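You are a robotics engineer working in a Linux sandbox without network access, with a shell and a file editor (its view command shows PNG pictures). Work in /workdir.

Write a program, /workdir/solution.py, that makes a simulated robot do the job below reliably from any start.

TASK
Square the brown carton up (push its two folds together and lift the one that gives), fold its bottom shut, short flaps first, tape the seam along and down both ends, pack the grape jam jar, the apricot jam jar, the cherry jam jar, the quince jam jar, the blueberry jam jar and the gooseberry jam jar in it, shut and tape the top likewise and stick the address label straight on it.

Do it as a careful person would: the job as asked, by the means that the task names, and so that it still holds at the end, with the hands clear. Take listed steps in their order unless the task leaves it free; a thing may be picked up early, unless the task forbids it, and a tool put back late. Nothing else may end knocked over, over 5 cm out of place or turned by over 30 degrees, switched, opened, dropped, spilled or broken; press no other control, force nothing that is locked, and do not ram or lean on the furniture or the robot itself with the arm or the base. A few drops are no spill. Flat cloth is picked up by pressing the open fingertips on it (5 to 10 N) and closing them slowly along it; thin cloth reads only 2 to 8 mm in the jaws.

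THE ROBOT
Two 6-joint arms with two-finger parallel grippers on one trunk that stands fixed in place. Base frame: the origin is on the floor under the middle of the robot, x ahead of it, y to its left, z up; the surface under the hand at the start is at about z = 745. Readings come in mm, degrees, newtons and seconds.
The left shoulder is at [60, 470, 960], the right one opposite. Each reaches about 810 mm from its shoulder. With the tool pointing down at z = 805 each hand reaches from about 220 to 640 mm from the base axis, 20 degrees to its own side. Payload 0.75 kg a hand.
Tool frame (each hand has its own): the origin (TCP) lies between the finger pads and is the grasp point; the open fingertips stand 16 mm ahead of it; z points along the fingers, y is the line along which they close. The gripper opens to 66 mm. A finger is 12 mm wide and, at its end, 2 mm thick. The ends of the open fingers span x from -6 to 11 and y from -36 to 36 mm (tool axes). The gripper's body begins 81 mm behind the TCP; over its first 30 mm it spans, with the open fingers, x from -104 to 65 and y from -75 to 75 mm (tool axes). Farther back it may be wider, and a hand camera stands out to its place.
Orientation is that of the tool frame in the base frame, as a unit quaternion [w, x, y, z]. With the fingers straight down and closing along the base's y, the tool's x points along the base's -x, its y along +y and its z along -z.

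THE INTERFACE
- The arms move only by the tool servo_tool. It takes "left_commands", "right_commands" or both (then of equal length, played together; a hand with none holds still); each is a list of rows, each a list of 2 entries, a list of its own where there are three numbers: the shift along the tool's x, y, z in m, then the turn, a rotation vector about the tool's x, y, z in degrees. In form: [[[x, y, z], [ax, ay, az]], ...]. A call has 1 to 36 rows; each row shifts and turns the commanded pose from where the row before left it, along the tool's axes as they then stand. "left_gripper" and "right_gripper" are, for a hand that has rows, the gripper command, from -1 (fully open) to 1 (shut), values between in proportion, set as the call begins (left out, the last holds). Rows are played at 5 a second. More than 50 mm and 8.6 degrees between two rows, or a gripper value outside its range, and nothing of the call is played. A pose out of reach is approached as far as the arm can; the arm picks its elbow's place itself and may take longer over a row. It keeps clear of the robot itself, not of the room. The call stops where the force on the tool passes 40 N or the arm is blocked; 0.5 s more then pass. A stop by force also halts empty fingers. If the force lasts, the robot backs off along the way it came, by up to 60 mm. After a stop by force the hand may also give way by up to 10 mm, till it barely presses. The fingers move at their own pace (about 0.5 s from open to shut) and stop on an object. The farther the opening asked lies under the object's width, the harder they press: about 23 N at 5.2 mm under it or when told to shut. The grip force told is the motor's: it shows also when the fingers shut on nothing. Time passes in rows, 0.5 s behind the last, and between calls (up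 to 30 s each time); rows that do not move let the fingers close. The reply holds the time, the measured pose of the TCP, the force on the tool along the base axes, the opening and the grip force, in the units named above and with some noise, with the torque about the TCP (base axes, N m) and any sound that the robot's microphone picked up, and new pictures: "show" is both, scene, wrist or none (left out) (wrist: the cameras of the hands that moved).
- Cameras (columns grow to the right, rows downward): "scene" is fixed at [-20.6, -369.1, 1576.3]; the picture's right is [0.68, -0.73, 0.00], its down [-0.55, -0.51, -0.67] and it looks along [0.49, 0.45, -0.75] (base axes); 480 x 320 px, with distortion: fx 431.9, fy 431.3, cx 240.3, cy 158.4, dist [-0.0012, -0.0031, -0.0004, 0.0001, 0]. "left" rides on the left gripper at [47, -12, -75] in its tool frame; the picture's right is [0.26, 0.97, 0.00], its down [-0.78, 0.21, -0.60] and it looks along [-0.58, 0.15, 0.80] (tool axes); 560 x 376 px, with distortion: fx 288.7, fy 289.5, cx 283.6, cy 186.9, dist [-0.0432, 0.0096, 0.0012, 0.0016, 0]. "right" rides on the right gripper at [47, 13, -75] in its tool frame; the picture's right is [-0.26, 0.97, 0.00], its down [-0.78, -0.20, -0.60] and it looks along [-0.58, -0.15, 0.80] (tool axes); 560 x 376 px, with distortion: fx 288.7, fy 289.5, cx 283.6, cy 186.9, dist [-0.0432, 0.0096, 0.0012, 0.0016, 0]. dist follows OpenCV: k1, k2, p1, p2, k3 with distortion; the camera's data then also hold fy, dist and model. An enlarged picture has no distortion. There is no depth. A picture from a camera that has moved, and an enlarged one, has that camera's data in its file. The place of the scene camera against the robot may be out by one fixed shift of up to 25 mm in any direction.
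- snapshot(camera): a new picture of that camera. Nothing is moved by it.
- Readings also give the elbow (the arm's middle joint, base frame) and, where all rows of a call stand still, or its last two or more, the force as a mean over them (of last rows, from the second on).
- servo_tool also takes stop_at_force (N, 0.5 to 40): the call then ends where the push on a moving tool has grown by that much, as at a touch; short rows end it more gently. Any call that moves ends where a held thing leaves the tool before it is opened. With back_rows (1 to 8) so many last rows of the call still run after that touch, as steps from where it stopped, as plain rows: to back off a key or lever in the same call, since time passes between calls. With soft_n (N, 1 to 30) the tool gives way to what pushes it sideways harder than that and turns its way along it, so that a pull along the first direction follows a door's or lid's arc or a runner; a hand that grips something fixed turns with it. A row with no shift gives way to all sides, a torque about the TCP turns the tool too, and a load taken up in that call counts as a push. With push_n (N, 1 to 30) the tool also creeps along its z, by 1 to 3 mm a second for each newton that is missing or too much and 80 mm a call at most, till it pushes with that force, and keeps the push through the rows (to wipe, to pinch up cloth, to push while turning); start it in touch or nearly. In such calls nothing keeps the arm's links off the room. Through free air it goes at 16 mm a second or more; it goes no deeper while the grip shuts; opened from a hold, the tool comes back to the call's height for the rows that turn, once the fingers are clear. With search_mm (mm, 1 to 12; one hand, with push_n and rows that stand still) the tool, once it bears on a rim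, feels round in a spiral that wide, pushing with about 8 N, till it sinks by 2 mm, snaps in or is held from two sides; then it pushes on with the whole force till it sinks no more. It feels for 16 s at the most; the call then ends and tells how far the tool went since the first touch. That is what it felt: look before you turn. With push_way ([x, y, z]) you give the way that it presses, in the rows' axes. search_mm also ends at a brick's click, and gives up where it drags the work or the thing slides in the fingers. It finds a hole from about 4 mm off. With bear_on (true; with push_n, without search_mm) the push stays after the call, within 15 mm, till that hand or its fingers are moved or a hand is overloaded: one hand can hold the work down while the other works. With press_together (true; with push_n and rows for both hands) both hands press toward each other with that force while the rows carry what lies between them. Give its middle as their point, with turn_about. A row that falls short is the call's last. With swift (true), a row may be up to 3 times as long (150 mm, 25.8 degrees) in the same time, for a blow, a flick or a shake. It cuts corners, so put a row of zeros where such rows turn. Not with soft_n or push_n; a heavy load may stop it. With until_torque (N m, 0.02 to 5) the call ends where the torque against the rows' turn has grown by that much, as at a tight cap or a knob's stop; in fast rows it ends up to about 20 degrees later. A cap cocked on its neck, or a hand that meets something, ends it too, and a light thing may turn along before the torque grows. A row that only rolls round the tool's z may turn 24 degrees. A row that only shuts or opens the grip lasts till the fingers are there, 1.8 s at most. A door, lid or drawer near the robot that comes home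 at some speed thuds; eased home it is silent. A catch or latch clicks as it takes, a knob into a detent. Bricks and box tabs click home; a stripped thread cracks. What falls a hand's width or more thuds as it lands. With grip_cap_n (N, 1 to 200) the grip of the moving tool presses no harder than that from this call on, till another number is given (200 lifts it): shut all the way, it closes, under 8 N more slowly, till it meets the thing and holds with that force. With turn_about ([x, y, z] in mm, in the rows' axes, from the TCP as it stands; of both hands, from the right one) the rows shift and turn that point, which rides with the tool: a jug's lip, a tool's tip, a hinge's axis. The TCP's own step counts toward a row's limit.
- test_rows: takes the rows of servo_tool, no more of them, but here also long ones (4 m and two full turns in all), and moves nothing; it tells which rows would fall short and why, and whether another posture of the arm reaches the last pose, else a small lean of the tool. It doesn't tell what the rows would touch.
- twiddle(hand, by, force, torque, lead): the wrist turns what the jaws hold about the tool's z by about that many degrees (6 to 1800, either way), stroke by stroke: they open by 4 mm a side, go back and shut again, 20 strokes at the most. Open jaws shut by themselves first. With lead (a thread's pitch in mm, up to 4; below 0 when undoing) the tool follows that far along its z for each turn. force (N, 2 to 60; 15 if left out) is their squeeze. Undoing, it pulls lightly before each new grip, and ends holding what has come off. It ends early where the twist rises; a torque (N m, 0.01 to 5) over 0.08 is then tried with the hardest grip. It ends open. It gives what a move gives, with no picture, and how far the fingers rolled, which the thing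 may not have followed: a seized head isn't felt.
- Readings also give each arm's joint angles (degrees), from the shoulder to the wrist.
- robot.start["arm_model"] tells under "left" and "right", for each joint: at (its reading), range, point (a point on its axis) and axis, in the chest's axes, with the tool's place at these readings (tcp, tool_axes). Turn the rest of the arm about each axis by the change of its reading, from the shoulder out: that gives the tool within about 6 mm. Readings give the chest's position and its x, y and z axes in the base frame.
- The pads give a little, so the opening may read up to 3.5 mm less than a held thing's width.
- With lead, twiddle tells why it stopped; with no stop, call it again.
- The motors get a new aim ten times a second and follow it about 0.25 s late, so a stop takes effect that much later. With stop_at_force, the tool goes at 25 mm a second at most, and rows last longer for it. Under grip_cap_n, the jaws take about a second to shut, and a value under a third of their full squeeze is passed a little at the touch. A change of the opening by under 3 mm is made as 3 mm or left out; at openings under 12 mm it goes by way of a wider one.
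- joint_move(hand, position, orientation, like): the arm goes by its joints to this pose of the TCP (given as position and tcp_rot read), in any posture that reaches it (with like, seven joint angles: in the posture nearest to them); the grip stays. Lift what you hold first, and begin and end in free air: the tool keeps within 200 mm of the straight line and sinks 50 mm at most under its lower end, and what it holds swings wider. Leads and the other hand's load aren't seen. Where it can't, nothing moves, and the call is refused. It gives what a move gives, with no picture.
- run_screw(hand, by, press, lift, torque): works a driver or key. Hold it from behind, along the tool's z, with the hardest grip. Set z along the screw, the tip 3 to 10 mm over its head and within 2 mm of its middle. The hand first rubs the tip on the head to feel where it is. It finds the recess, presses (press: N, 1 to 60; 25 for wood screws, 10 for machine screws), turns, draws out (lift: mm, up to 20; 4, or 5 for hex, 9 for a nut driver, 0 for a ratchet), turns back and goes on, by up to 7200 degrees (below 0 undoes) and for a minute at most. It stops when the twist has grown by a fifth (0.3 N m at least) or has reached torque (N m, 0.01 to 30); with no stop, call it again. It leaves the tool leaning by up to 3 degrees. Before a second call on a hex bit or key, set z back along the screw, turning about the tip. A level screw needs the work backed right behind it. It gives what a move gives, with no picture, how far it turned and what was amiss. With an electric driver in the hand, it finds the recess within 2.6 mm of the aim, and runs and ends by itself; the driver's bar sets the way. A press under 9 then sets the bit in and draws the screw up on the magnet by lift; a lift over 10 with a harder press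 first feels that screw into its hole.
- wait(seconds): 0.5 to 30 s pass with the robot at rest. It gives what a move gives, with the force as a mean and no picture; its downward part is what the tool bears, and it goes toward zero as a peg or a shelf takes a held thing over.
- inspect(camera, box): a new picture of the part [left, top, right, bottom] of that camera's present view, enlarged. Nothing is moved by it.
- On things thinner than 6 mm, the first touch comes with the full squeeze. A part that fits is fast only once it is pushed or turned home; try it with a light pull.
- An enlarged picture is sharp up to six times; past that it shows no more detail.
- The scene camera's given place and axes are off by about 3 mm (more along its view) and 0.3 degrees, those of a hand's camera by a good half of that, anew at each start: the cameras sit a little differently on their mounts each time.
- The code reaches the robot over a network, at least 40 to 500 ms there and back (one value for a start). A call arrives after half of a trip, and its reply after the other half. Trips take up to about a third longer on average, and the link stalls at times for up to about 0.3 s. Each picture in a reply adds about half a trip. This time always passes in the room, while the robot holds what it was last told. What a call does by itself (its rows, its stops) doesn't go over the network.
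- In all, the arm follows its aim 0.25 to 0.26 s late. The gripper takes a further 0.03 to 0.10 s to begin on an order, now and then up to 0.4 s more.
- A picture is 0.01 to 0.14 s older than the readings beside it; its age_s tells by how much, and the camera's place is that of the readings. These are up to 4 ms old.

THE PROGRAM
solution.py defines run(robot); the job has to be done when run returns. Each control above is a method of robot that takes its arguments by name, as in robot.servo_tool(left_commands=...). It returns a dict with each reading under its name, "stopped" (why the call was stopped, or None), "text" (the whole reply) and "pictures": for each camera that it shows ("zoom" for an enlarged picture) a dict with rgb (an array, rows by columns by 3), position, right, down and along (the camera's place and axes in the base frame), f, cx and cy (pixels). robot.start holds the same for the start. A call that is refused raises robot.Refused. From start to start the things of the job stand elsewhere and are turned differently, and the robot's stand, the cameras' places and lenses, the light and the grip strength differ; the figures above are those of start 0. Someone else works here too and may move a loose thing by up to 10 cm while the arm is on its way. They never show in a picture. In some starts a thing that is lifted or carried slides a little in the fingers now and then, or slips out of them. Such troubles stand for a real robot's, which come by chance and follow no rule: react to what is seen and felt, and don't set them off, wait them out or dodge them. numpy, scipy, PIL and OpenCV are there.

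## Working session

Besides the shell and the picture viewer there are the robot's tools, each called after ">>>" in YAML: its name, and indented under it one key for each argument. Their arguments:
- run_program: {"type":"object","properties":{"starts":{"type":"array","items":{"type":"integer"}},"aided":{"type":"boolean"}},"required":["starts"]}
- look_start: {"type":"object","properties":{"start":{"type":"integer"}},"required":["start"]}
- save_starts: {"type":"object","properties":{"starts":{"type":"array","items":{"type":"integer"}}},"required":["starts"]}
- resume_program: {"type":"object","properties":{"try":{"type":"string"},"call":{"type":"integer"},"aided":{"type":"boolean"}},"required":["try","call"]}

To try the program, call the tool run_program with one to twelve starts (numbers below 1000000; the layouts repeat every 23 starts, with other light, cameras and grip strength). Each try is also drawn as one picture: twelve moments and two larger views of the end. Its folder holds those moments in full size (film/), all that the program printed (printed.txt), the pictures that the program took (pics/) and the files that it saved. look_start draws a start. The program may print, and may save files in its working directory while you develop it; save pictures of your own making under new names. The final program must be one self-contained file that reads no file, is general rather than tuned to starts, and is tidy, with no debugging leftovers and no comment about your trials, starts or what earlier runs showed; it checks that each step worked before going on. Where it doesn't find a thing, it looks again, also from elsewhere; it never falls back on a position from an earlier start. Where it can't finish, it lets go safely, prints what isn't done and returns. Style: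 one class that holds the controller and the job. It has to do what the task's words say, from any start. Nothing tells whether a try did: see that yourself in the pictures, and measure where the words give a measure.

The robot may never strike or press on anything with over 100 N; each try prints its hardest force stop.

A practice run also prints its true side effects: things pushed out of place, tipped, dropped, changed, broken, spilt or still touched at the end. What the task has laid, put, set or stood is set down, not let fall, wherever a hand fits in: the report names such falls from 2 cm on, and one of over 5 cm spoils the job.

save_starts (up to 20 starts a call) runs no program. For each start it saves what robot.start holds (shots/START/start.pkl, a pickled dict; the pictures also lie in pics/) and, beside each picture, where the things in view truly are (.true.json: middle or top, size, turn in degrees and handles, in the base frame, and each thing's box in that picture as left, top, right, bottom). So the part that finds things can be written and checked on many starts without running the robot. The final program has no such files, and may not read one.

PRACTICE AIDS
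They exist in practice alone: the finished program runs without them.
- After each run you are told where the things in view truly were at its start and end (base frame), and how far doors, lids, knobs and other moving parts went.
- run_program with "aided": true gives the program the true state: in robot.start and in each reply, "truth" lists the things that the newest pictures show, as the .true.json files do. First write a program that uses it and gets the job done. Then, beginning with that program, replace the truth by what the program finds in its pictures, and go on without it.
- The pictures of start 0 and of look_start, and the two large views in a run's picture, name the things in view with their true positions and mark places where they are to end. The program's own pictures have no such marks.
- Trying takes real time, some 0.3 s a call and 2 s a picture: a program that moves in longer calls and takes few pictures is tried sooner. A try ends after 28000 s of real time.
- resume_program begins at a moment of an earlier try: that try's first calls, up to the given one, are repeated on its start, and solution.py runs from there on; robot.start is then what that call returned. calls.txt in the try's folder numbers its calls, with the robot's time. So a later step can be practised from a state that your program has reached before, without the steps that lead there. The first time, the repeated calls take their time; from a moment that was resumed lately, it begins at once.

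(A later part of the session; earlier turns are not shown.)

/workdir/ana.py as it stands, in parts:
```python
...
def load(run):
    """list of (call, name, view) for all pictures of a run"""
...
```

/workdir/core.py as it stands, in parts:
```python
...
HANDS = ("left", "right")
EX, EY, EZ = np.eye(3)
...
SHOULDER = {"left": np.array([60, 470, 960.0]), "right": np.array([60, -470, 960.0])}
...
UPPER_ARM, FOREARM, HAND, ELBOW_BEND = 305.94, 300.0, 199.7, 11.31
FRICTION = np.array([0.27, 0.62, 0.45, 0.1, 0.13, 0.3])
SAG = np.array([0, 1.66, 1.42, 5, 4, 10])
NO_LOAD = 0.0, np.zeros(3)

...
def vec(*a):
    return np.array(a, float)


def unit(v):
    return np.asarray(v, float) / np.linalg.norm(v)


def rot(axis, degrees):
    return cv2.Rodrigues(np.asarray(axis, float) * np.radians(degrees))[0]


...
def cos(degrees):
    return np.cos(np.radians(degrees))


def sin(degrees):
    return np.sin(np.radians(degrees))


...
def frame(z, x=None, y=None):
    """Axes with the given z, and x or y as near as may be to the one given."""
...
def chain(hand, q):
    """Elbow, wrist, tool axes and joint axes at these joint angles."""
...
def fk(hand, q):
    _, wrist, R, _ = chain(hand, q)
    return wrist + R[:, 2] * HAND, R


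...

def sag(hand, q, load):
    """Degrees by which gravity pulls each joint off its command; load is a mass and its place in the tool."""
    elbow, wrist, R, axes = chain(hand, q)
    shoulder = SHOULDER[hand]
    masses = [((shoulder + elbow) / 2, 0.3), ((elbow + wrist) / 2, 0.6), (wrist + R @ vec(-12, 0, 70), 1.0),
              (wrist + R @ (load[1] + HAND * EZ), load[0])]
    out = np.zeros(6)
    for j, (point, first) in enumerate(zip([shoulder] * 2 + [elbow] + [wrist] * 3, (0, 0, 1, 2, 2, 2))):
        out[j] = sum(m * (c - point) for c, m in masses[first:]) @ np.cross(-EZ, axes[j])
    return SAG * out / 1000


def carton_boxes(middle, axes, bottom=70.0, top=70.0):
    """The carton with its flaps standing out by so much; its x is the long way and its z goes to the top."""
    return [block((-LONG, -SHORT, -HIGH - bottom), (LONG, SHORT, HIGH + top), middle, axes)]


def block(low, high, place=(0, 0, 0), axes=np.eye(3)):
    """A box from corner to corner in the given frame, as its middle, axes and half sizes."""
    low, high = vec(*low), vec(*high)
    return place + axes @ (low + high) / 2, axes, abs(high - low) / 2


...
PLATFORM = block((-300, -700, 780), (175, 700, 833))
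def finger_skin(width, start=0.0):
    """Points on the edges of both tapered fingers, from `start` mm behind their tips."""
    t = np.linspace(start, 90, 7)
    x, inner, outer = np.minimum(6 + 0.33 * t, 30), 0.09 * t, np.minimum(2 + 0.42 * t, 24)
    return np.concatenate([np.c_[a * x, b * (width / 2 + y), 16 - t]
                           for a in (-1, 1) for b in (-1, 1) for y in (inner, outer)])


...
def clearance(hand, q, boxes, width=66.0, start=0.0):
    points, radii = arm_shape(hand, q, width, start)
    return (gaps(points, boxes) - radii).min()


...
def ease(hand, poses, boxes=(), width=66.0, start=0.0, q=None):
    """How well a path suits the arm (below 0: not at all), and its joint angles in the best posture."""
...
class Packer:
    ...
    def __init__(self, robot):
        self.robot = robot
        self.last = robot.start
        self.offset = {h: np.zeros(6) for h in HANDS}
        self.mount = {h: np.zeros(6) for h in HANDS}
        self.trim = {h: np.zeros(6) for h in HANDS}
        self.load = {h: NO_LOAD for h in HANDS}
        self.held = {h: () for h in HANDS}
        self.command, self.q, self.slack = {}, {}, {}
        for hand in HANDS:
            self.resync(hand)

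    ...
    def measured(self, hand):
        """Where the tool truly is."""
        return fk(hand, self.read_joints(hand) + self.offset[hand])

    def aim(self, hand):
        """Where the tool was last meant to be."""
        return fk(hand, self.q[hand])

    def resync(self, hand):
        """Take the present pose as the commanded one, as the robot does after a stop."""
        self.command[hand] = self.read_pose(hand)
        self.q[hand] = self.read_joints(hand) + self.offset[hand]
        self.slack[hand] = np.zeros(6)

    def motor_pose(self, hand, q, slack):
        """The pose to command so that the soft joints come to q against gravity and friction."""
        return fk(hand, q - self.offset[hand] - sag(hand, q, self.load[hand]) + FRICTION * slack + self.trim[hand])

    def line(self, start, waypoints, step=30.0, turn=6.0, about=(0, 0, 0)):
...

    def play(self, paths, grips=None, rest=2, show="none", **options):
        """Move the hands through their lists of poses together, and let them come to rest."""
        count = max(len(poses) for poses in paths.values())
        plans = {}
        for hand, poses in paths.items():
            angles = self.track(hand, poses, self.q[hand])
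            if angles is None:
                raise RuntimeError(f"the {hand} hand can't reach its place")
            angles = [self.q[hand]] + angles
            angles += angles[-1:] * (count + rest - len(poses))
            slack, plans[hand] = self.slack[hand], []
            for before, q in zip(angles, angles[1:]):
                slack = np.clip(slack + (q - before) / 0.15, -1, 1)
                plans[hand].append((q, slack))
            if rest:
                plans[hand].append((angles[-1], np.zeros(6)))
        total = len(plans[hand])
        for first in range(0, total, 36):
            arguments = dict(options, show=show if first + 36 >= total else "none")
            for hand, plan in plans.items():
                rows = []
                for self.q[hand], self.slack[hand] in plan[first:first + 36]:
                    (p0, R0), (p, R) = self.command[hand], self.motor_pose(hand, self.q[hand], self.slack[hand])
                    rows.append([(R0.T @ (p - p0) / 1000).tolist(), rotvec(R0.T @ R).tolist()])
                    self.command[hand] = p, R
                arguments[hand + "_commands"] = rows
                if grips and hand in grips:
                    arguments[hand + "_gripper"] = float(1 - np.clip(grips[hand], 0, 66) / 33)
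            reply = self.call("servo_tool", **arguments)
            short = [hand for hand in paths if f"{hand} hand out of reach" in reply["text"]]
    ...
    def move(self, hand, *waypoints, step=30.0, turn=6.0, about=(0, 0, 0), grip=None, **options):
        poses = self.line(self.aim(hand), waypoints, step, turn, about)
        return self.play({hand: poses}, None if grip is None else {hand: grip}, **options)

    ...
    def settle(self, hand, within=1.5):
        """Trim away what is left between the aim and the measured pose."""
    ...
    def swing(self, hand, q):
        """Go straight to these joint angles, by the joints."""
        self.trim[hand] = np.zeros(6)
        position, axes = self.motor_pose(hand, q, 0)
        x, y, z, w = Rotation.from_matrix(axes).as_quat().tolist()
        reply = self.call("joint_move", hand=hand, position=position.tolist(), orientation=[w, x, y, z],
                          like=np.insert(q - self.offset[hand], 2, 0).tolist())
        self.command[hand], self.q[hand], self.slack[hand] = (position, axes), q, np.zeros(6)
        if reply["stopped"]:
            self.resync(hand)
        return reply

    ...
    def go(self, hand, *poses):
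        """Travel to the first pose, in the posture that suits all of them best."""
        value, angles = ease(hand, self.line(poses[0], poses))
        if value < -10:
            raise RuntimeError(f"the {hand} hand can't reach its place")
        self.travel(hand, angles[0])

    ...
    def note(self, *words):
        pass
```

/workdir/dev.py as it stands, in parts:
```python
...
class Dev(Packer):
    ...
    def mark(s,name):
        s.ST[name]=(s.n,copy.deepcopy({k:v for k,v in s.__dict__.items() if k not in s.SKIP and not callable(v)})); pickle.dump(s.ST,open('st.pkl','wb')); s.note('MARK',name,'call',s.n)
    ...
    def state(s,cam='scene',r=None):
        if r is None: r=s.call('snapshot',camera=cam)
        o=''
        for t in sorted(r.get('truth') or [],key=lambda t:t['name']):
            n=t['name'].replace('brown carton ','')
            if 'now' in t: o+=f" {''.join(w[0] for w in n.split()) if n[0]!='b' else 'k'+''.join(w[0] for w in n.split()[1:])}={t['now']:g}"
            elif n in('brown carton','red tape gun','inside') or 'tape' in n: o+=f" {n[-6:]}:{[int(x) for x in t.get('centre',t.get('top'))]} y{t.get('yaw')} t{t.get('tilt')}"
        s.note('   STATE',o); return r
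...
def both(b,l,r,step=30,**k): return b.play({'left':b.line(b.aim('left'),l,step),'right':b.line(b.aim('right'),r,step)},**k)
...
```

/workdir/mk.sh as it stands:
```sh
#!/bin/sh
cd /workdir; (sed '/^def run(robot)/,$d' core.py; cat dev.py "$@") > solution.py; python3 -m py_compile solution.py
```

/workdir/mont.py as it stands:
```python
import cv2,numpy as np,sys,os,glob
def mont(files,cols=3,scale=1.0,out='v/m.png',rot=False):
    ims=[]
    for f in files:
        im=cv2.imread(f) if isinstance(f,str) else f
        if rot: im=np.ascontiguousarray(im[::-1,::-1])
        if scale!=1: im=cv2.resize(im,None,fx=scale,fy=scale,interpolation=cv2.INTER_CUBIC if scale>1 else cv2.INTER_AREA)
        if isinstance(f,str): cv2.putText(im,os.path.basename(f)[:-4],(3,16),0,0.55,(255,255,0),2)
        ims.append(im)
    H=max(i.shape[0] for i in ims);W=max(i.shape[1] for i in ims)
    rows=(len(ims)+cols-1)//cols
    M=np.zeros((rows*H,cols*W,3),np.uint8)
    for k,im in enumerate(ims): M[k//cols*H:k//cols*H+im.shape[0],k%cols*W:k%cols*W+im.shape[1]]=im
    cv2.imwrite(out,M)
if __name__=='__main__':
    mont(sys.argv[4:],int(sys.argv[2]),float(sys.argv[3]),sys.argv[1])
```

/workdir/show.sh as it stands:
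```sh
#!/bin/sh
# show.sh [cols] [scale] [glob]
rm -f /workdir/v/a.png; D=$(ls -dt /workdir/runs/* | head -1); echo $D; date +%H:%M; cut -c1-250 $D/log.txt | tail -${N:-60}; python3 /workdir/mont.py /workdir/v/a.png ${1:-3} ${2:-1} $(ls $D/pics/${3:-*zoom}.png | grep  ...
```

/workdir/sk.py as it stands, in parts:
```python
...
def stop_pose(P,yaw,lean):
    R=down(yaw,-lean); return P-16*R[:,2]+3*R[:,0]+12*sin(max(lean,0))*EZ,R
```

>>> resume_program:
  try: "030_start4"
  call: 32
  aided: true

```text
start 4: the program ran to its end; ended at 89 s after 11 calls; force stops 0; side effects: jam carton back is still touched; jam carton left is still touched; picture: runs/032_start4/film.png
truly, at the start (base frame, mm): grape jam jar middle [544.0, 383.0, 783.0], turned 126.0 degrees; brown carton inside top [317.0, -5.0, 818.0], turned 0.0 degrees; apricot jam jar middle [503.0, 463.0, 783.0], turned 104.0 degrees; cherry jam jar middle [467.0, 342.0, 783.0], turned 138.0 degrees; quince jam jar middle [425.0, 422.0, 783.0], turned 113.0 degrees; blueberry jam jar middle [389.0, 301.0, 783.0], turned 118.0 degrees; gooseberry jam jar middle [347.0, 381.0, 783.0], turned 130.0 degrees; address label middle [443.0, -176.0, 820.0], turned -87.0 degrees; brown carton left wall middle [286.0, 37.0, 753.0], turned to 2.0 degrees (shut 90.0, open 0.0); brown carton left bottom flap middle [287.0, -43.0, 753.0], turned to 0.0 degrees (shut 90.0, open 0.0); brown carton left top flap middle [286.0, 116.0, 753.0], turned to 0.0 degrees (shut 90.0, open 0.0); brown carton front bottom flap middle [317.0, -47.0, 747.0], turned to 0.0 degrees (shut 90.0, open 0.0); brown carton front top flap middle [316.0, 121.0, 747.0], turned to 0.0 degrees (shut 90.0, open 0.0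); brown carton back wall middle [456.0, 38.0, 756.0], turned to 178.0 degrees (shut 90.0, open 0.0); brown carton back bottom flap middle [457.0, -46.0, 756.0], turned to 0.0 degrees (shut 90.0, open 0.0); brown carton back top flap middle [456.0, 121.0, 756.0], turned to 0.0 degrees (shut 90.0, open 0.0)
truly, at the end (base frame, mm): brown carton middle [321.0, 53.0, 768.0], turned 4.0 degrees; grape jam jar middle [544.0, 383.0, 783.0], turned 126.0 degrees; brown carton inside top [311.0, 10.0, 838.0], turned 4.0 degrees; apricot jam jar middle [503.0, 463.0, 783.0], turned 104.0 degrees; cherry jam jar middle [467.0, 342.0, 783.0], turned 138.0 degrees; quince jam jar middle [425.0, 422.0, 783.0], turned 113.0 degrees; blueberry jam jar middle [389.0, 301.0, 783.0], turned 118.0 degrees; gooseberry jam jar middle [347.0, 381.0, 783.0], turned 130.0 degrees; address label middle [443.0, -176.0, 820.0], turned -87.0 degrees; brown carton left wall middle [290.0, 51.0, 769.0], turned to 2.0 degrees (shut 90.0, open 0.0); brown carton back wall middle [456.0, 62.0, 801.0], turned to 178.0 degrees (shut 90.0, open 0.0); brown carton back top flap middle [451.0, 146.0, 801.0], turned to 0.0 degrees (shut 90.0, open 0.0); brown carton left bottom flap middle [296.0, -29.0, 768.0], turned to 0.1 degrees (shut 90.0, open 0.0); brown carton left top flap middle [284.0, 130.0, 769.0], turned to 0.1 degrees (shut 90.0, open 0.0); brown carton back bottom flap middle [462.0, -21.0, 800.0], turned to 0.0 degrees (shut 90.0, open 0.0); brown carton front bottom flap middle [327.0, -31.0, 767.0], turned to -0.0 degrees (shut 90.0, open 0.0)
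truly, parts that move: brown carton left wall turns from 90 (shut) to 0 (open) degrees: 2 at the start, 2 to 2 on the way, 2 at the end; brown carton left bottom flap turns from 90 (shut) to 0 (open) degrees: 0 at the start, 0 to 0.2 on the way, 0.1 at the end; brown carton left top flap turns from 90 (shut) to 0 (open) degrees: 0 at the start, 0 to 0.2 on the way, 0.1 at the end; brown carton front bottom flap turns from 90 (shut) to 0 (open) degrees: 0 at the start, 0 to 0 on the way, -0 at the end; brown carton front top flap turns from 90 (shut) to 0 (open) degrees: 0 at the start, 0 to 0.1 on the way, 0.1 at the end; brown carton back wall turns from 90 (shut) to 0 (open) degrees: 178 at the start, 178 to 178 on the way, 178 at the end; brown carton back bottom flap turns from 90 (shut) to 0 (open) degrees: 0 at the start, 0 to 0 on the way, 0 at the end; brown carton back top flap turns from 90 (shut) to 0 (open) degrees: 0 at the start, 0 to 0 on the way, 0 at the end
```

```bash
cd /workdir && ./show.sh 3 0.7 '*left'
```

```text
/workdir/runs/032_start4
01:57
   STATE  carton:[333, 47, 747] y1.0 t0 kbf=0 ktf=0 kw=178 inside:[334, 5, 819] y1.0 tNone lbf=0.1 ltf=0.1 lw=2 rtf=0
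34 play t61 |l [549 73 766] e[1 -1 4] r[0 0 0] F[-5 4 0] w66 |r [226 35 756] e[1 0 -3] r[0 0 0] F[2 6 -3] w0
35 play t63 |l [548 72 764] e[0 -1 3] r[0 0 0] F[-8 3 2] w66
36 play t65 |l [548 73 761] e[1 0 0] r[0 0 0] F[5 -2 -1] w66
   STATE  carton:[333, 47, 750] y1.0 t2 kbf=0 ktf=0 kw=178 inside:[336, 5, 822] y1.0 tNone lbf=0.1 ltf=0.1 lw=2 rtf=0
38 play t70 |l [537 88 762] e[18 15 1] r[0 -1 2] F[9 -1 -2] w66 |r [229 40 758] e[-17 4 -1] r[0 1 1] F[-4 2 -2] w0
   STATE  carton:[328, 50, 749] y3.0 t1 kbf=0 ktf=0 kw=178 fbf=-0 inside:[331, 8, 821] y3.0 tNone lbf=0.1 ltf=0.1 lw=2
39 play t73 |l [535 90 772] e[18 17 0] r[0 -1 3] F[1 3 -1] w66 |r [226 41 758] e[-20 5 -1] r[0 1 2] F[-5 1 -1] w0
   STATE  carton:[325, 52, 752] y4.0 t0 kbf=0 ktf=0 kw=178 fbf=-0 inside:[327, 10, 823] y4.0 tNone lbf=0.1 ltf=0.1 lw=2
40 play t76 |l [533 89 782] e[19 17 0] r[0 -1 3] F[8 -1 -3] w66 |r [225 41 758] e[-21 6 -1] r[0 1 2] F[-4 1 0] w0
   STATE  carton:[324, 52, 754] y4.0 t2 kbf=0 ktf=0 kw=178 fbf=-0 inside:[324, 10, 826] y4.0 tNone lbf=0.1 ltf=0.1 lw=2
41 play t80 |l [530 91 796] e[21 19 2] r[0 -1 3] F[6 2 -1] w66 |r [223 41 758] e[-23 6 -1] r[0 1 2] F[-6 1 -1] w0
   STATE  carton:[322, 53, 758] y4.0 t4 kbf=0 ktf=0 kw=178 fbf=-0 inside:[320, 10, 830] y4.0 tNone lbf=0.1 ltf=0.1 lw=2
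42 play t83 |l [528 93 809] e[23 20 3] r[0 -1 3] F[0 5 1] w66 |r [222 42 758] e[-24 6 -1] r[0 1 2] F[-5 0 -1] w0
   STATE  carton:[321, 53, 762] y4.0 t7 kbf=0 ktf=0 kw=178 fbf=-0 inside:[316, 11, 833] y4.0 tNone lbf=0.1 ltf=0.1 lw=2
43 play t88 |l [525 91 828] e[21 19 1] r[0 -1 3] F[6 2 -1] w66 |r [222 42 758] e[-24 6 -1] r[0 1 2] F[-6 -1 -1] w0
   STATE  carton:[321, 53, 768] y4.0 t10 kbf=0 ktf=0 kw=178 fbf=-0 inside:[311, 10, 838] y4.0 tNone lbf=0.1 ltf=0.1 lw=2
```

```bash
cd /workdir && cat > fitk.py <<'E'
import pickle,glob
from core import *
np.set_printoptions(precision=3,suppress=True,linewidth=200)
X=[];Y=[]
for run in ('030','031','032','029','027','026'):
  for f in glob.glob(f'runs/{run}*/log.pkl'):
    for n,tool,a,r,q,off,mount in pickle.load(open(f,'rb')):
        if tool!='servo_tool' or r['stopped'] or 'out of reach' in r['text']: continue
        for h in HANDS:
            if h+'_joint angles' not in r: continue
            qr=np.delete(np.array(r[h+'_joint angles']),2); e=q[h]-off[h]-qr
            if abs(e).max()>8: continue
            el,w,R,ax=chain(h,qr); p=w+HAND*R[:,2]
            F=np.array(r[h+'_ft_force']); T=np.array(r[h+'_torque'])
            pts=[SHOULDER[h]]*2+[el]+[w]*3
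            tau=np.array([ax[j]@(np.cross((p-pts[j])/1000,F)+T) for j in range(6)])
            X.append(tau);Y.append(e-sag(h,q[h],NO_LOAD))
X=np.array(X);Y=np.array(Y);print(X.shape)
for j in range(6):
    w=np.ones(len(X))
    S=np.array([sag('left',np.zeros(6),NO_LOAD)])
    A=np.c_[X[:,j],np.ones(len(X))]
    for it in range(5):
        c=np.linalg.lstsq(A*w[:,None],Y[:,j]*w,rcond=None)[0]; r=Y[:,j]-A@c; w=1/np.sqrt(1+(r/0.2)**2)
    print(j,c,np.median(abs(r)),X[:,j].std(),abs(X[:,j]).max())
E
sed -i 's/Y.append(e-sag(h,q\[h\],NO_LOAD))/Y.append(e)/' fitk.py; python3 fitk.py
```

```text
(202, 6)
0 [-0.636 -0.007] 0.14018237395808647 0.798747849247994 3.4759527761251605
1 [-0.227  0.092] 0.1570080823382458 1.6845981435020523 6.640988798324612
2 [-0.113  0.145] 0.10348782851435026 1.1597929802668538 3.5575208378337235
3 [-0.919  0.072] 0.1950967535366309 0.257635930739523 1.086233951714314
4 [-0.41  -0.019] 0.15686872977149813 0.8249758410199289 2.565819522321462
5 [-0.987  0.   ] 0.19733020754509822 0.0908981383826953 0.5099506618161205
```

```bash
cd /workdir && cat > fitk.py <<'E'
import pickle,glob
from core import *
np.set_printoptions(precision=3,suppress=True,linewidth=200)
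X=[];Y=[]
for run in ('030','031','032','029','027','026','022','023','021','014','015','019'):
  for f in glob.glob(f'runs/{run}*/log.pkl'):
    prev={}
    for row in pickle.load(open(f,'rb')):
        if len(row)<7: continue
        n,tool,a,r,q,off,mount=row
        if 'left_position' not in r: continue
        if tool!='servo_tool' or r['stopped'] or 'out of reach' in r['text']: prev={}; continue
        for h in HANDS:
            qr=np.delete(np.array(r[h+'_joint angles']),2); e=q[h]-off[h]-qr
            el,w,R,ax=chain(h,qr); p=w+HAND*R[:,2]
            F=np.array(r[h+'_ft_force']); T=np.array(r[h+'_torque'])
            pts=[SHOULDER[h]]*2+[el]+[w]*3
            tau=np.array([ax[j]@(np.cross((p-pts[j])/1000,F)+T) for j in range(6)])
            if h in prev and abs(prev[h][0]-qr).max()<5 and abs(e).max()<8: X.append(tau-prev[h][1]);Y.append(e-prev[h][2])
            prev[h]=qr,tau,e
X=np.array(X);Y=np.array(Y);print(X.shape)
for j in range(6):
    w=np.ones(len(X)); A=X[:,[j]]
    for it in range(8):
        c=np.linalg.lstsq(A*w[:,None],Y[:,j]*w,rcond=None)[0]; r=Y[:,j]-A@c; w=1/np.sqrt(1+(r/0.1)**2)
    big=abs(X[:,j])>2.5*X[:,j].std()
    print(j,c,np.median(abs(r)),X[:,j].std(),abs(X[:,j]).max(),np.median(Y[big,j]/X[big,j]),big.sum())
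E
python3 fitk.py
```

```text
(236, 6)
0 [-0.046] 0.034336894453652185 0.6686107775104684 2.953311713930887 -0.6487581739871287 9
1 [-0.183] 0.09540865874562182 1.1509119263428906 3.7905031346977456 -0.18161754467067495 11
2 [-0.048] 0.06944327746732808 1.3136050112759832 5.49059448921253 -0.18032236066599772 8
3 [-0.528] 0.14268032323357627 0.27169836788162427 1.430499769887002 -1.1506090796439392 8
4 [-0.212] 0.09095888923583818 0.6441169828909263 3.464255104470903 -0.12581722064706838 6
5 [-0.33] 0.1000200434273422 0.07697415152408586 0.3981720466047981 -1.2753950856958625 8
```

```bash
cd /workdir && python3 - <<'E'
s=open('core.py').read()
s=s.replace('''SAG = np.array([0, 1.66, 1.42, 5, 4, 10])
''','''SOFTNESS = np.array([0.65, 0.17, 0.145, 0.51, 0.41, 1.0])
TIP = np.array([3, 0, 16.0])
''')
old=s[s.index('def sag('):s.index('def carton_boxes')]
new='''def sag(hand, q, load, push):
    """Degrees by which each joint gives way to gravity and to the tool's push.

    The load is a mass and its place in the tool; the push is a force in the base frame and its place in the tool.
    """
    elbow, wrist, R, axes = chain(hand, q)
    shoulder, weight = SHOULDER[hand], -9.81 * EZ
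    forces = [((shoulder + elbow) / 2, 0.3 * weight), ((elbow + wrist) / 2, 0.6 * weight),
              (wrist + R @ vec(-12, 0, 70), weight), (wrist + R @ (load[1] + HAND * EZ), load[0] * weight),
              (wrist + R @ (push[3:] + HAND * EZ), -push[:3])]
    places, forces = np.array(forces).transpose(1, 0, 2)
    pivots = zip([shoulder] * 2 + [elbow] + [wrist] * 3, (0, 0, 1, 2, 2, 2), axes)
    return SOFTNESS * [np.cross(places[k:] - pivot, forces[k:]).sum(0) @ axis for pivot, k, axis in pivots] / 1000


'''
s=s.replace(old,new)
s=s.replace('''        self.command, self.q, self.slack = {}, {}, {}
''','''        self.command, self.q, self.slack, self.push = {}, {}, {}, {}
''')
s=s.replace('''        self.slack[hand] = np.zeros(6)

    def motor_pose(self, hand, q, slack):
        """The pose to command so that the soft joints come to q against gravity and friction."""
        return fk(hand, q - self.offset[hand] - sag(hand, q, self.load[hand]) + FRICTION * slack + self.trim[hand])
''','''        self.slack[hand], self.push[hand] = np.zeros(6), np.r_[0, 0, 0, TIP]

    def motor_pose(self, hand, q, slack):
        """The pose to command so that the soft joints come to q against gravity, friction and the push."""
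        q = q - sag(hand, q, self.load[hand], self.push[hand]) + FRICTION * slack + self.trim[hand]
        return fk(hand, q - self.offset[hand])
''')
s=s.replace('''    def play(self, paths, grips=None, rest=2, show="none", **options):
        """Move the hands through their lists of poses together, and let them come to rest."""''','''    def play(self, paths, grips=None, pushes=None, rest=2, show="none", **options):
        """Move the hands through their lists of poses together, and let them come to rest.

        On the way each hand's push goes over to the one given: a force and, if not the fingertips, its place.
        """''')
s=s.replace('''            slack, plans[hand] = self.slack[hand], []
            for before, q in zip(angles, angles[1:]):
                slack = np.clip(slack + (q - before) / 0.15, -1, 1)
                plans[hand].append((q, slack))
            if rest:
                plans[hand].append((angles[-1], np.zeros(6)))
''','''            slack, plans[hand], old = self.slack[hand], [], self.push[hand]
            new = np.r_[(pushes or {}).get(hand, old), TIP][:6]
            for k, (before, q) in enumerate(zip(angles, angles[1:])):
                slack = np.clip(slack + (q - before) / 0.15, -1, 1)
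                plans[hand].append((q, slack, old + (new - old) * min(1, (k + 1) / count)))
            if rest:
                plans[hand].append((angles[-1], np.zeros(6), new))
''')
s=s.replace("for self.q[hand], self.slack[hand] in plan[first:first + 36]:","for self.q[hand], self.slack[hand], self.push[hand] in plan[first:first + 36]:")
s=s.replace('''        self.trim[hand] = np.zeros(6)
        position, axes''','''        self.trim[hand], self.push[hand] = np.zeros(6), np.r_[0, 0, 0, TIP]
        position, axes''')
s=s.replace("return np.concatenate([np.c_[a * x, b * (width / 2 + y), 16 - t]","return np.concatenate([np.c_[TIP[0] + a * x, b * (width / 2 + y), TIP[2] - t]")
open('core.py','w').write(s)
E
cat >> sk.py <<'E'
def corners(side,width=66): return np.array([[3+x,side*width/2,16] for x in(-6,6)])
def claw(P,inward,side,elev,tilt,turn,cam,width=66):
    """inner pad of one finger faces `inward`; its leading tip corner is at P; the hand leans to `side` (a vector along the fold)"""
    m=(inward*cos(turn)+side*sin(turn))*cos(tilt)+EZ*sin(tilt)
    flat=unit(np.cross(EZ,m)); flat*=np.sign(flat@side); up=np.cross(m,flat); up*=np.sign(up[2])
    back=flat*cos(elev)+up*sin(elev)
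    y=m*cos(5)-back*sin(5); R=frame(-(back*cos(5)+m*sin(5)),y=cam*y)
    C=corners(-cam,width)@R.T
    return P-C[np.argmax(C@inward)],R
def flat(b):
    b.state(); t=b.T['inside']; yaw=t['yaw']; Rc=rot(EZ,yaw); c=vec(*t['top'])+Rc@vec(70,42,0); c[2]=745
    b.extra=[block((-170,-119,0),(170,119,13),c,Rc)]; return c,yaw,Rc[:,0],Rc[:,1]
E
cat > t3.py <<'E'
from core import *
np.set_printoptions(precision=1,suppress=True,linewidth=200)
exec(open('sk.py').read())
for cam in(1,-1):
  for name,h,P in (('A','right',claw(vec(235,-58,748.5),EX,-EY,75,8,28,cam)),('A','right',claw(vec(235,-58,748.5),EX,-EY,75,8,20,cam)),('B','left',claw(vec(573,5,753.5),-EX,EY,40,13,2,cam))):
    v,Q=ease(h,[P]); pts=P[0]+np.r_[corners(1),corners(-1)]@P[1].T
    print(name,cam,v,Q[0],'plat',clearance(h,Q[0],[PLATFORM]).round(1),'table',clearance(h,Q[0],[block((0,-900,700),(900,900,745))],66,15).round(1),pts.tolist() and pts.round().tolist())
E
python3 t3.py
```

```text
A 1 -5.047048869389641 [ 64.4  29.1 113.  171.5 -23.3   8. ] plat -1.2 table 13.2 [[289.0, -98.0, 749.0], [294.0, -88.0, 752.0], [230.0, -68.0, 745.0], [235.0, -58.0, 748.0]]
A 1 -8.833101527585086 [ 63.1  29.5 112.1  -2.4  23.2 173.4] plat -1.2 table 13.2 [[294.0, -90.0, 749.0], [297.0, -79.0, 752.0], [231.0, -69.0, 745.0], [235.0, -58.0, 748.0]]
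B 1 -13.172855775961864 [ 31.3  70.6  39.5  54.6  58.4 102.2] plat 180.7 table 11.4 [[508.0, 3.0, 765.0], [510.0, -5.0, 774.0], [573.0, 5.0, 754.0], [575.0, -3.0, 762.0]]
A -1 28.4909022627928 [ 64.4  29.6 111.6  -8.2  24.2   7.7] plat 0.4 table 13.2 [[235.0, -58.0, 748.0], [230.0, -68.0, 745.0], [294.0, -88.0, 752.0], [289.0, -98.0, 749.0]]
A -1 28.313520555101682 [ 63.2  30.  110.7  -2.4  24.2  -6.5] plat 0.4 table 13.2 [[235.0, -58.0, 748.0], [231.0, -69.0, 745.0], [297.0, -79.0, 752.0], [294.0, -90.0, 749.0]]
B -1 -14.116841080667086 [ 31.6  71.1  37.6  53.9  59.  -76.2] plat 178.5 table 13.1 [[575.0, -3.0, 762.0], [573.0, 5.0, 754.0], [510.0, -5.0, 774.0], [508.0, 3.0, 765.0]]
```

```bash
cd /workdir && cat > t3.py <<'E'
from core import *
np.set_printoptions(precision=1,suppress=True,linewidth=200)
exec(open('sk.py').read())
for yaw in (0,10,20):
  ex,ey=rot(EZ,yaw)[:,:2].T
  for elev in (60,75,82,90):
    o=[]
    for tilt,turn in((5,15),(5,25),(8,25),(11,0),(11,10)):
        best=999
        for cam in(1,-1):
          for x in range(200,300,3):
            v,Q=ease('right',[claw(vec(x,-60,748.5),ex,-ey,elev,tilt,turn,cam)])
            if v>0 and clearance('right',Q[0],[PLATFORM])>10: best=min(best,x); break
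        o.append(best)
    print('A',yaw,elev,o)
for y in (-60,-20,20,60,120):
    o=[]
    for elev in (30,40,50,60):
      for turn in (2,-15):
        best=0
        for cam in(1,-1):
          for x in range(680,480,-5):
            v,Q=ease('left',[claw(vec(x,y,753.5),-EX,EY,elev,13,turn,cam)])
            if v>-6: best=max(best,x); break
        o.append(best)
    print('B',y,o)
E
python3 t3.py; python3 - <<'E'
import pickle
s=pickle.load(open('/workdir/shots/4/start.pkl','rb'))
for j in s['arm_model']['left']['joints'] if 'joints' in s['arm_model']['left'] else s['arm_model']['left'].items(): print(j)
E
```

```text
A 0 60 [251, 999, 999, 236, 287]
A 0 75 [239, 245, 248, 236, 245]
A 0 82 [233, 236, 242, 236, 242]
A 0 90 [218, 224, 227, 236, 239]
A 10 60 [233, 251, 287, 230, 236]
A 10 75 [230, 239, 245, 233, 236]
A 10 82 [227, 233, 239, 233, 236]
A 10 90 [215, 218, 224, 239, 236]
A 20 60 [224, 233, 236, 221, 230]
A 20 75 [224, 230, 236, 227, 233]
A 20 82 [221, 227, 233, 230, 233]
A 20 90 [212, 215, 218, 239, 236]
B -60 [515, 555, 510, 545, 495, 525, 0, 495]
B -20 [545, 585, 540, 580, 530, 560, 510, 535]
B 20 [570, 615, 565, 605, 555, 590, 540, 565]
B 60 [590, 635, 590, 630, 580, 615, 565, 595]
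B 120 [610, 660, 615, 655, 610, 645, 600, 625]
('at', [-1.64, -16.52, 0.0, 118.33, 0.02, 79.22, -1.62])
('range', [[-175.0, 175.0], [-104.0, 70.0], [0.0, 0.0], [2.0, 178.0], [-175.0, 175.0], [-105.0, 126.0], [-175.0, 175.0]])
('point', [[60.0, 470.0, -48.0], [60.0, 470.0, 0.0], [60.0, 470.0, 0.0], [31.8, 469.2, 304.6], [227.5, 474.8, 263.6], [325.3, 477.6, 243.2], [323.5, 477.5, 138.4]])
('axis', [[0.0, 0.0, -1.0], [-0.0286, 0.9996, 0.0], [0.0, 0.0, 0.0], [-0.0286, 0.9996, 0.0], [-0.9784, -0.028, 0.2046], [-0.0287, 0.9996, -0.0003], [0.018, 0.0008, 0.9998]])
('slides', [False, False, False, False, False, False, False])
('tcp', [321.8, 477.4, 43.4])
('tool_axes', [[-0.9999, -0.0011, 0.0172], [-0.0011, 1.0, -0.0008], [-0.0172, -0.0008, -0.9999]])
```

```bash
cd /workdir
cat > e15.py <<'E'
RESUME=('030_start4','b')
def job(b):
    b.push={h:np.r_[0,0,0,TIP] for h in HANDS}; dz,dr=-3.2*EZ,-3.7*EZ
    both(b,[(b.aim('left')[0]+40*EZ,None)],[(b.aim('right')[0]+5*EZ,None)])
    for hB,F in((8.5,10),(8.5,18),(10,15),(7,15)):
        c,yaw,ex,ey=flat(b)
        f=lambda P:claw(P+20*ey+dz,-ex,ey,45,14,0,1); g=lambda P,lean=-6:stop_pose(P+20*ey+dr,yaw,lean)
        A=c-170*ex+1*EZ; B=c+170*ex+hB*EZ
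        both(b,[f(B+8*ex+25*EZ),f(B+8*ex)],[g(A-6*ex)],8); b.settle('left',0.8)
        both(b,[f(B)],[g(A-2*ex)],3)
        P={'left':-F*ex,'right':F*ex}
        b.state(r=both(b,[f(B)]*8,[g(A-2*ex)],2,pushes=P,show='both'))
        for up in (6,15):
            b.state(r=both(b,[f(B+up*EZ)],[g(A-2*ex)],2,show='both'))
        both(b,[f(B)],[g(A-2*ex)],3)
        both(b,[f(B)]*6,[g(A-2*ex)],2,pushes={h:0*ex for h in HANDS}); both(b,[f(B+10*ex),f(B+10*ex+25*EZ)],[g(A-8*ex)],5)
E
./mk.sh sk.py e15.py
```

```text
(no output)
```

>>> resume_program:
  try: "030_start4"
  call: 32
  aided: true

```text
start 4: the program ran to its end; ended at 134 s after 35 calls; force stops 0; side effects: none; picture: runs/033_start4/film.png
truly, at the start (base frame, mm): grape jam jar middle [544.0, 383.0, 783.0], turned 126.0 degrees; brown carton inside top [317.0, -5.0, 818.0], turned 0.0 degrees; apricot jam jar middle [503.0, 463.0, 783.0], turned 104.0 degrees; cherry jam jar middle [467.0, 342.0, 783.0], turned 138.0 degrees; quince jam jar middle [425.0, 422.0, 783.0], turned 113.0 degrees; blueberry jam jar middle [389.0, 301.0, 783.0], turned 118.0 degrees; gooseberry jam jar middle [347.0, 381.0, 783.0], turned 130.0 degrees; address label middle [443.0, -176.0, 820.0], turned -87.0 degrees; brown carton left wall middle [286.0, 37.0, 753.0], turned to 2.0 degrees (shut 90.0, open 0.0); brown carton left bottom flap middle [287.0, -43.0, 753.0], turned to 0.0 degrees (shut 90.0, open 0.0); brown carton left top flap middle [286.0, 116.0, 753.0], turned to 0.0 degrees (shut 90.0, open 0.0); brown carton front bottom flap middle [317.0, -47.0, 747.0], turned to 0.0 degrees (shut 90.0, open 0.0); brown carton front top flap middle [316.0, 121.0, 747.0], turned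 to 0.0 degrees (shut 90.0, open 0.0); brown carton back wall middle [456.0, 38.0, 756.0], turned to 178.0 degrees (shut 90.0, open 0.0); brown carton back bottom flap middle [457.0, -46.0, 756.0], turned to 0.0 degrees (shut 90.0, open 0.0); brown carton back top flap middle [456.0, 121.0, 756.0], turned to 0.0 degrees (shut 90.0, open 0.0)
truly, at the end (base frame, mm): grape jam jar middle [544.0, 383.0, 783.0], turned 126.0 degrees; brown carton inside top [244.0, 34.0, 818.0], turned -17.0 degrees; apricot jam jar middle [503.0, 463.0, 783.0], turned 104.0 degrees; cherry jam jar middle [467.0, 342.0, 783.0], turned 138.0 degrees; quince jam jar middle [425.0, 422.0, 783.0], turned 113.0 degrees; blueberry jam jar middle [389.0, 301.0, 783.0], turned 118.0 degrees; gooseberry jam jar middle [347.0, 381.0, 783.0], turned 130.0 degrees; address label middle [443.0, -176.0, 820.0], turned -87.0 degrees; brown carton left wall middle [227.0, 83.0, 753.0], turned to 2.0 degrees (shut 90.0, open 0.0); brown carton left bottom flap middle [204.0, 6.0, 753.0], turned to 0.1 degrees (shut 90.0, open 0.0); brown carton left top flap middle [250.0, 159.0, 753.0], turned to 0.1 degrees (shut 90.0, open 0.0); brown carton back top flap middle [414.0, 114.0, 756.0], turned to 0.0 degrees (shut 90.0, open 0.0); brown carton front bottom flap middle [232.0, -6.0, 747.0], turned to 0.0 degrees (shut 90.0, open 0.0); brown carton front top flap middle [280.0, 154.0, 747.0], turned to 0.0 degrees (shut 90.0, open 0.0); brown carton back wall middle [390.0, 34.0, 756.0], turned to 178.0 degrees (shut 90.0, open 0.0); brown carton back bottom flap middle [366.0, -46.0, 756.0], turned to 0.0 degrees (shut 90.0, open 0.0)
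truly, parts that move: brown carton left wall turns from 90 (shut) to 0 (open) degrees: 2 at the start, 2 to 2 on the way, 2 at the end; brown carton left bottom flap turns from 90 (shut) to 0 (open) degrees: 0 at the start, 0 to 0.1 on the way, 0.1 at the end; brown carton left top flap turns from 90 (shut) to 0 (open) degrees: 0 at the start, 0 to 0.1 on the way, 0.1 at the end; brown carton front bottom flap turns from 90 (shut) to 0 (open) degrees: 0 at the start, 0 to 0 on the way, 0 at the end; brown carton front top flap turns from 90 (shut) to 0 (open) degrees: 0 at the start, 0 to 0.1 on the way, 0 at the end; brown carton back wall turns from 90 (shut) to 0 (open) degrees: 178 at the start, 178 to 178 on the way, 178 at the end; brown carton back bottom flap turns from 90 (shut) to 0 (open) degrees: 0 at the start, 0 to 0 on the way, 0 at the end; brown carton back top flap turns from 90 (shut) to 0 (open) degrees: 0 at the start, 0 to 0 on the way, 0 at the end
EXC
```

```bash
cd /workdir && sed -i "s/if 'now' in t: o+=/if 'now' in t and (abs(t['now'])<0.6 or n=='back wall' and 'left wall' in str(r['truth'])): continue\n            if 'now' in t: o+=/" dev.py; ./show.sh 3 0.7 '*left' | sed 's/ [a-z]*f=-\?0[.0-9]*//g; s/ inside.*tNone//'
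```

```text
/workdir/runs/033_start4
02:07
   STATE  carton:[333, 47, 747] y1.0 t0 kw=178 lw=2
35 play t64 |l [554 79 775] e[4 1 5] r[0 -1 1] F[8 -4 -2] w66 |r [226 66 762] e[0 1 3] r[0 0 0] F[-4 -13 3] w0
36 play t66 |l [548 76 771] e[-2 -2 2] r[0 0 -1] F[-11 6 2] w66
37 play t67 |l [551 78 770] e[1 1 1] r[0 0 0] F[-12 6 3] w66
38 play t69 |l [544 80 765] e[2 2 -5] r[0 0 1] F[15 -7 -6] w66 |r [231 66 761] e[1 1 2] r[0 0 0] F[-2 -9 1] w0
39 play t72 |l [535 72 765] e[-7 -5 -5] r[0 1 -1] F[-1 3 -1] w66 |r [249 63 764] e[20 -2 5] r[1 0 -2] F[-5 -2 2] w0
   STATE  carton:[321, 45, 747] y-1.0 t0 kw=178 lw=2
40 play t75 |l [531 69 768] e[-11 -8 -8] r[0 1 -2] F[6 0 -3] w66 |r [254 61 764] e[24 -4 5] r[1 -1 -2] F[-4 -3 3] w0
   STATE  carton:[316, 44, 747] y-1.0 t0 kw=178 lw=2
41 play t78 |l [528 68 774] e[-14 -9 -10] r[0 1 -2] F[6 -2 -4] w66 |r [255 61 765] e[25 -4 6] r[1 -1 -2] F[-3 -2 2] w0
   STATE  carton:[314, 44, 749] y-1.0 t2 kw=178 lw=2
42 play t82 |l [523 58 771] e[-19 -19 2] r[0 1 -3] F[-1 2 3] w66 |r [261 60 765] e[32 -6 7] r[1 -1 -2] F[-2 -4 2] w0
43 play t84 |l [542 76 771] e[0 -2 1] r[0 0 0] F[3 -2 0] w66 |r [246 65 764] e[16 -1 5] r[1 -1 -1] F[9 13 1] w0
44 play t87 |l [552 79 789] e[0 1 -6] r[0 0 0] F[6 -3 -4] w66 |r [232 65 764] e[8 0 5] r[1 -1 -1] F[4 8 2] w0
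   STATE  carton:[292, 47, 747] y-2.0 t0 kw=178 lw=2
46 play t89 |l [544 77 790] e[35 10 20] r[0 0 3] F[16 -9 -6] w66 |r [228 66 764] e[43 -5 5] r[0 0 2] F[4 4 -1] w0 [right hand out of reach, approached as far as the arm can: row 1 (row 1: the arm would meet the robot's body; short by 4.0 mm and 0.0 d
47 play t91 |l [515 68 781] e[6 2 11] r[0 0 0] F[3 -2 -4] w66
48 play t92 |l [514 68 778] e[4 2 8] r[0 0 0] F[-9 5 2] w66
49 play t94 |l [505 71 772] e[3 4 3] r[0 0 0] F[13 -6 -6] w66 |r [209 74 773] e[21 4 14] r[2 -1 2] F[5 17 -4] w0 [right hand out of reach, approached as far as the arm can: row 5 (row 5: the arm would meet the robot's body; short by 3.0 mm and 0.0 de
50 play t98 |l [465 40 771] e[-37 -27 1] r[1 1 -5] F[7 -4 -4] w66 |r [252 59 775] e[63 -11 17] r[2 -2 -6] F[-2 -2 -5] w0
   STATE  carton:[289, 51, 748] y-5.0 t1 kw=178 lw=2
51 play t101 |l [461 39 775] e[-41 -27 -1] r[1 2 -6] F[1 0 -2] w66 |r [252 60 777] e[63 -11 19] r[2 -2 -6] F[-1 -2 -4] w0
   STATE  carton:[289, 51, 747] y-5.0 t0 kw=178 lw=2
52 play t104 |l [461 39 784] e[-40 -28 0] r[0 2 -6] F[7 -5 -3] w66 |r [252 60 778] e[63 -10 19] r[2 -2 -6] F[-1 -1 -2] w0
   STATE  carton:[289, 51, 747] y-5.0 t0 kw=178 lw=2
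53 play t108 |l [463 39 775] e[-39 -28 5] r[0 1 -5] F[3 -1 0] w66 |r [253 61 779] e[64 -9 21] r[2 -2 -6] F[1 5 -4] w0
54 play t109 |l [492 62 776] e[-9 -5 6] r[0 0 -1] F[-5 3 -1] w66 |r [209 74 776] e[20 3 18] r[2 -1 -2] F[5 15 -4] w0 [right hand out of reach, approached as far as the arm can: row 5 (row 5: the arm would meet the robot's body; short by 7.0 mm and 1.
55 play t110 |l [501 62 781] e[-11 -4 -14] r[0 -1 -1] F[-12 7 3] w66 |r [209 74 777] e[26 3 18] r[2 -1 -2] F[4 12 -4] w0 [right hand out of reach, approached as far as the arm can: row 1 (row 1: the arm would meet the robot's body; short by 8.0 mm an
   STATE  carton:[289, 51, 747] y-5.0 t0 kw=178 lw=2
57 play t112 |l [501 60 777] e[-7 1 6] r[0 0 1] F[-11 7 4] w66 |r [209 74 777] e[26 -6 18] r[2 -1 1] F[4 11 -3] w0 [right hand out of reach, approached as far as the arm can: row 1 (row 1: the arm would meet the robot's body; short by 14.0 mm and 1.0
58 play t114 |l [503 57 770] e[-4 -2 -1] r[0 0 0] F[-9 6 2] w66
59 play t116 |l [506 58 771] e[-1 0 -1] r[0 0 0] F[-8 4 1] w66
60 play t117 |l [505 59 767] e[5 0 -4] r[0 0 0] F[13 -7 -6] w66 |r [207 75 780] e[19 -4 22] r[2 -1 1] F[2 9 -3] w0 [right hand out of reach, approached as far as the arm can: row 1 (row 1: the arm would meet the robot's body; short by 9.0 mm and 1.0 
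61 play t121 |l [471 35 765] e[-29 -25 -6] r[0 2 -4] F[6 -2 -1] w66 |r [243 77 784] e[55 -2 26] r[3 -2 -4] F[-3 -6 -1] w0
   STATE  kw=178 lw=2
62 play t124 |l [468 35 768] e[-32 -25 -9] r[0 2 -5] F[3 -2 -3] w66 |r [243 77 784] e[55 -2 25] r[3 -2 -4] F[-4 -10 0] w0
   STATE  kw=178 lw=2
63 play t127 |l [469 34 778] e[-31 -25 -8] r[0 2 -5] F[6 -4 -3] w66 |r [243 78 784] e[55 -2 26] r[3 -2 -4] F[-2 -8 1] w0
   STATE  kw=178 lw=2
64 play t130 |l [469 34 768] e[-30 -26 -3] r[0 1 -5] F[-5 4 1] w66 |r [243 78 784] e[55 -2 26] r[3 -2 -4] F[-3 -7 1] w0
65 play t132 |l [493 52 769] e[-6 -7 -2] r[0 1 -1] F[-8 4 1] w66 |r [210 87 783] e[22 7 24] r[3 -1 -1] F[4 10 -1] w0 [right hand out of reach, approached as far as the arm can: row 5 (row 5: the arm would meet the robot's body; short by 9.0 mm and 1.
66 play t133 |l [501 52 773] e[-8 -6 -23] r[0 0 -1] F[-13 7 4] w66 |r [210 87 783] e[28 7 24] r[3 -1 -1] F[1 3 -1] w0 [right hand out of reach, approached as far as the arm can: row 1 (row 1: the arm would meet the robot's body; short by 9.0 mm and 1
   STATE  kw=178 lw=2
UNREACH right 8 9 [159.5 124.7 758.5] [78.  68.9 31.2  6.  79.3 92.7] [78.5 71.4 26.6  6.  81.5 94.7]
Traceback (most recent call last):
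  File "solution.py", line 630, in run
    try: job(b)
         ~~~^^^
  File "solution.py", line 712, in job
    both(b,[f(B+8*ex+25*EZ),f(B+8*ex)],[g(A-6*ex)],8); b.settle('left',0.8)
    ~~~~^^^^^^^^^^^^^^^^^^^^^^^^^^^^^^^^^^^^^^^^^^^^^
  File "solution.py", line 643, in both
    def both(b,l,r,step=30,**k): return b.play({'left':b.line(b.aim('left'),l,step),'right':b.line(b.aim('right'),r,step)},**k)
                                        ~~~~~~^^^^^^^^^^^^^^^^^^^^^^^^^^^^^^^^^^^^^^^^^^^^^^^^^^^^^^^^^^^^^^^^^^^^^^^^^^^^^^^^^
  File "solution.py", line 594, in play
    r=super().play(paths,*a,**k); s.rep('play',paths,r,{h:v[-1] if v else s.aim(h) for h,v in paths.items()}); return r
  File "solution.py", line 321, in play
    raise RuntimeError(f"the {hand} hand can't reach its place")
RuntimeError: the right hand can't reach its place
```

```bash
cd /workdir
cat >> sk.py <<'E'
def prod(P,toward,lean,cam):
    """narrow side of the fingertips faces `toward`, leaning back; the leading tip corner is at P. cam=1: the hand camera leads"""
    R=frame(toward*sin(lean)-EZ*cos(lean),x=cam*toward)
    return P-R@(TIP+6*cam*EX),R
E
cat > e16.py <<'E'
RESUME=('026_start4','a')
def job(b):
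    b.push={h:np.r_[0,0,0,TIP] for h in HANDS}; dz,dr=-3.2*EZ,-3.7*EZ
    c,yaw,ex,ey=flat(b); b.fixed=b.fixed[:5]; A=c-170*ex; B=c+170*ex
    g=lambda y,z,lean=18:prod(A+105*ex-y*ey+z*EZ+dr,ey,lean,-1)
    f=lambda P,tilt=16:claw(P+dz,-ex,ey,45,tilt,0,1)
    b.go('right',g(125,45),g(110,0)); b.go('left',f(B+10*ex+45*EZ),f(B))
    b.move('right',g(125,20),grip=36); b.move('right',g(125,8),step=3); b.move('right',g(110,8),step=3)
    b.state(r=b.move('right',g(110,4.4),step=1,pushes={'right':-12*EZ+2*ey},show='wrist')); b.note('pin z',(b.measured('right')[0]-b.aim('right')[0]))
    c,yaw,ex,ey=flat(b); B=c+170*ex; b.mark('b')
    b.move('left',f(B+8*ex+20*EZ),f(B+8*ex+3*EZ),step=4)
    def arc(th,over=0,low=0): return c+(30+140*cos(th)-over+low*-cos(th))*ex+(3.5+(140-low)*sin(th))*EZ
    b.state(r=b.move('left',f(arc(0,6)),step=3,pushes={'left':-3*ex}))
    for th in (6,12,20): b.state(r=b.move('left',f(arc(th,4,2)),step=4,show='both'))
    for t0,t1 in ((25,45),(50,70),(75,90),(95,105)): b.state(r=b.move('left',*[f(arc(th,0,8),16+th/4) for th in range(t0,t1+1,5)],step=12,show='both'))
    b.state(r=b.move('left',*[f(arc(th,0,8),16+th/4) for th in range(100,54,-5)],f(arc(55,-20,-20),30),step=15,pushes={'left':0*ex},show='both'))
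    b.mark('c')
E
./mk.sh sk.py e16.py
```

```text
(no output)
```

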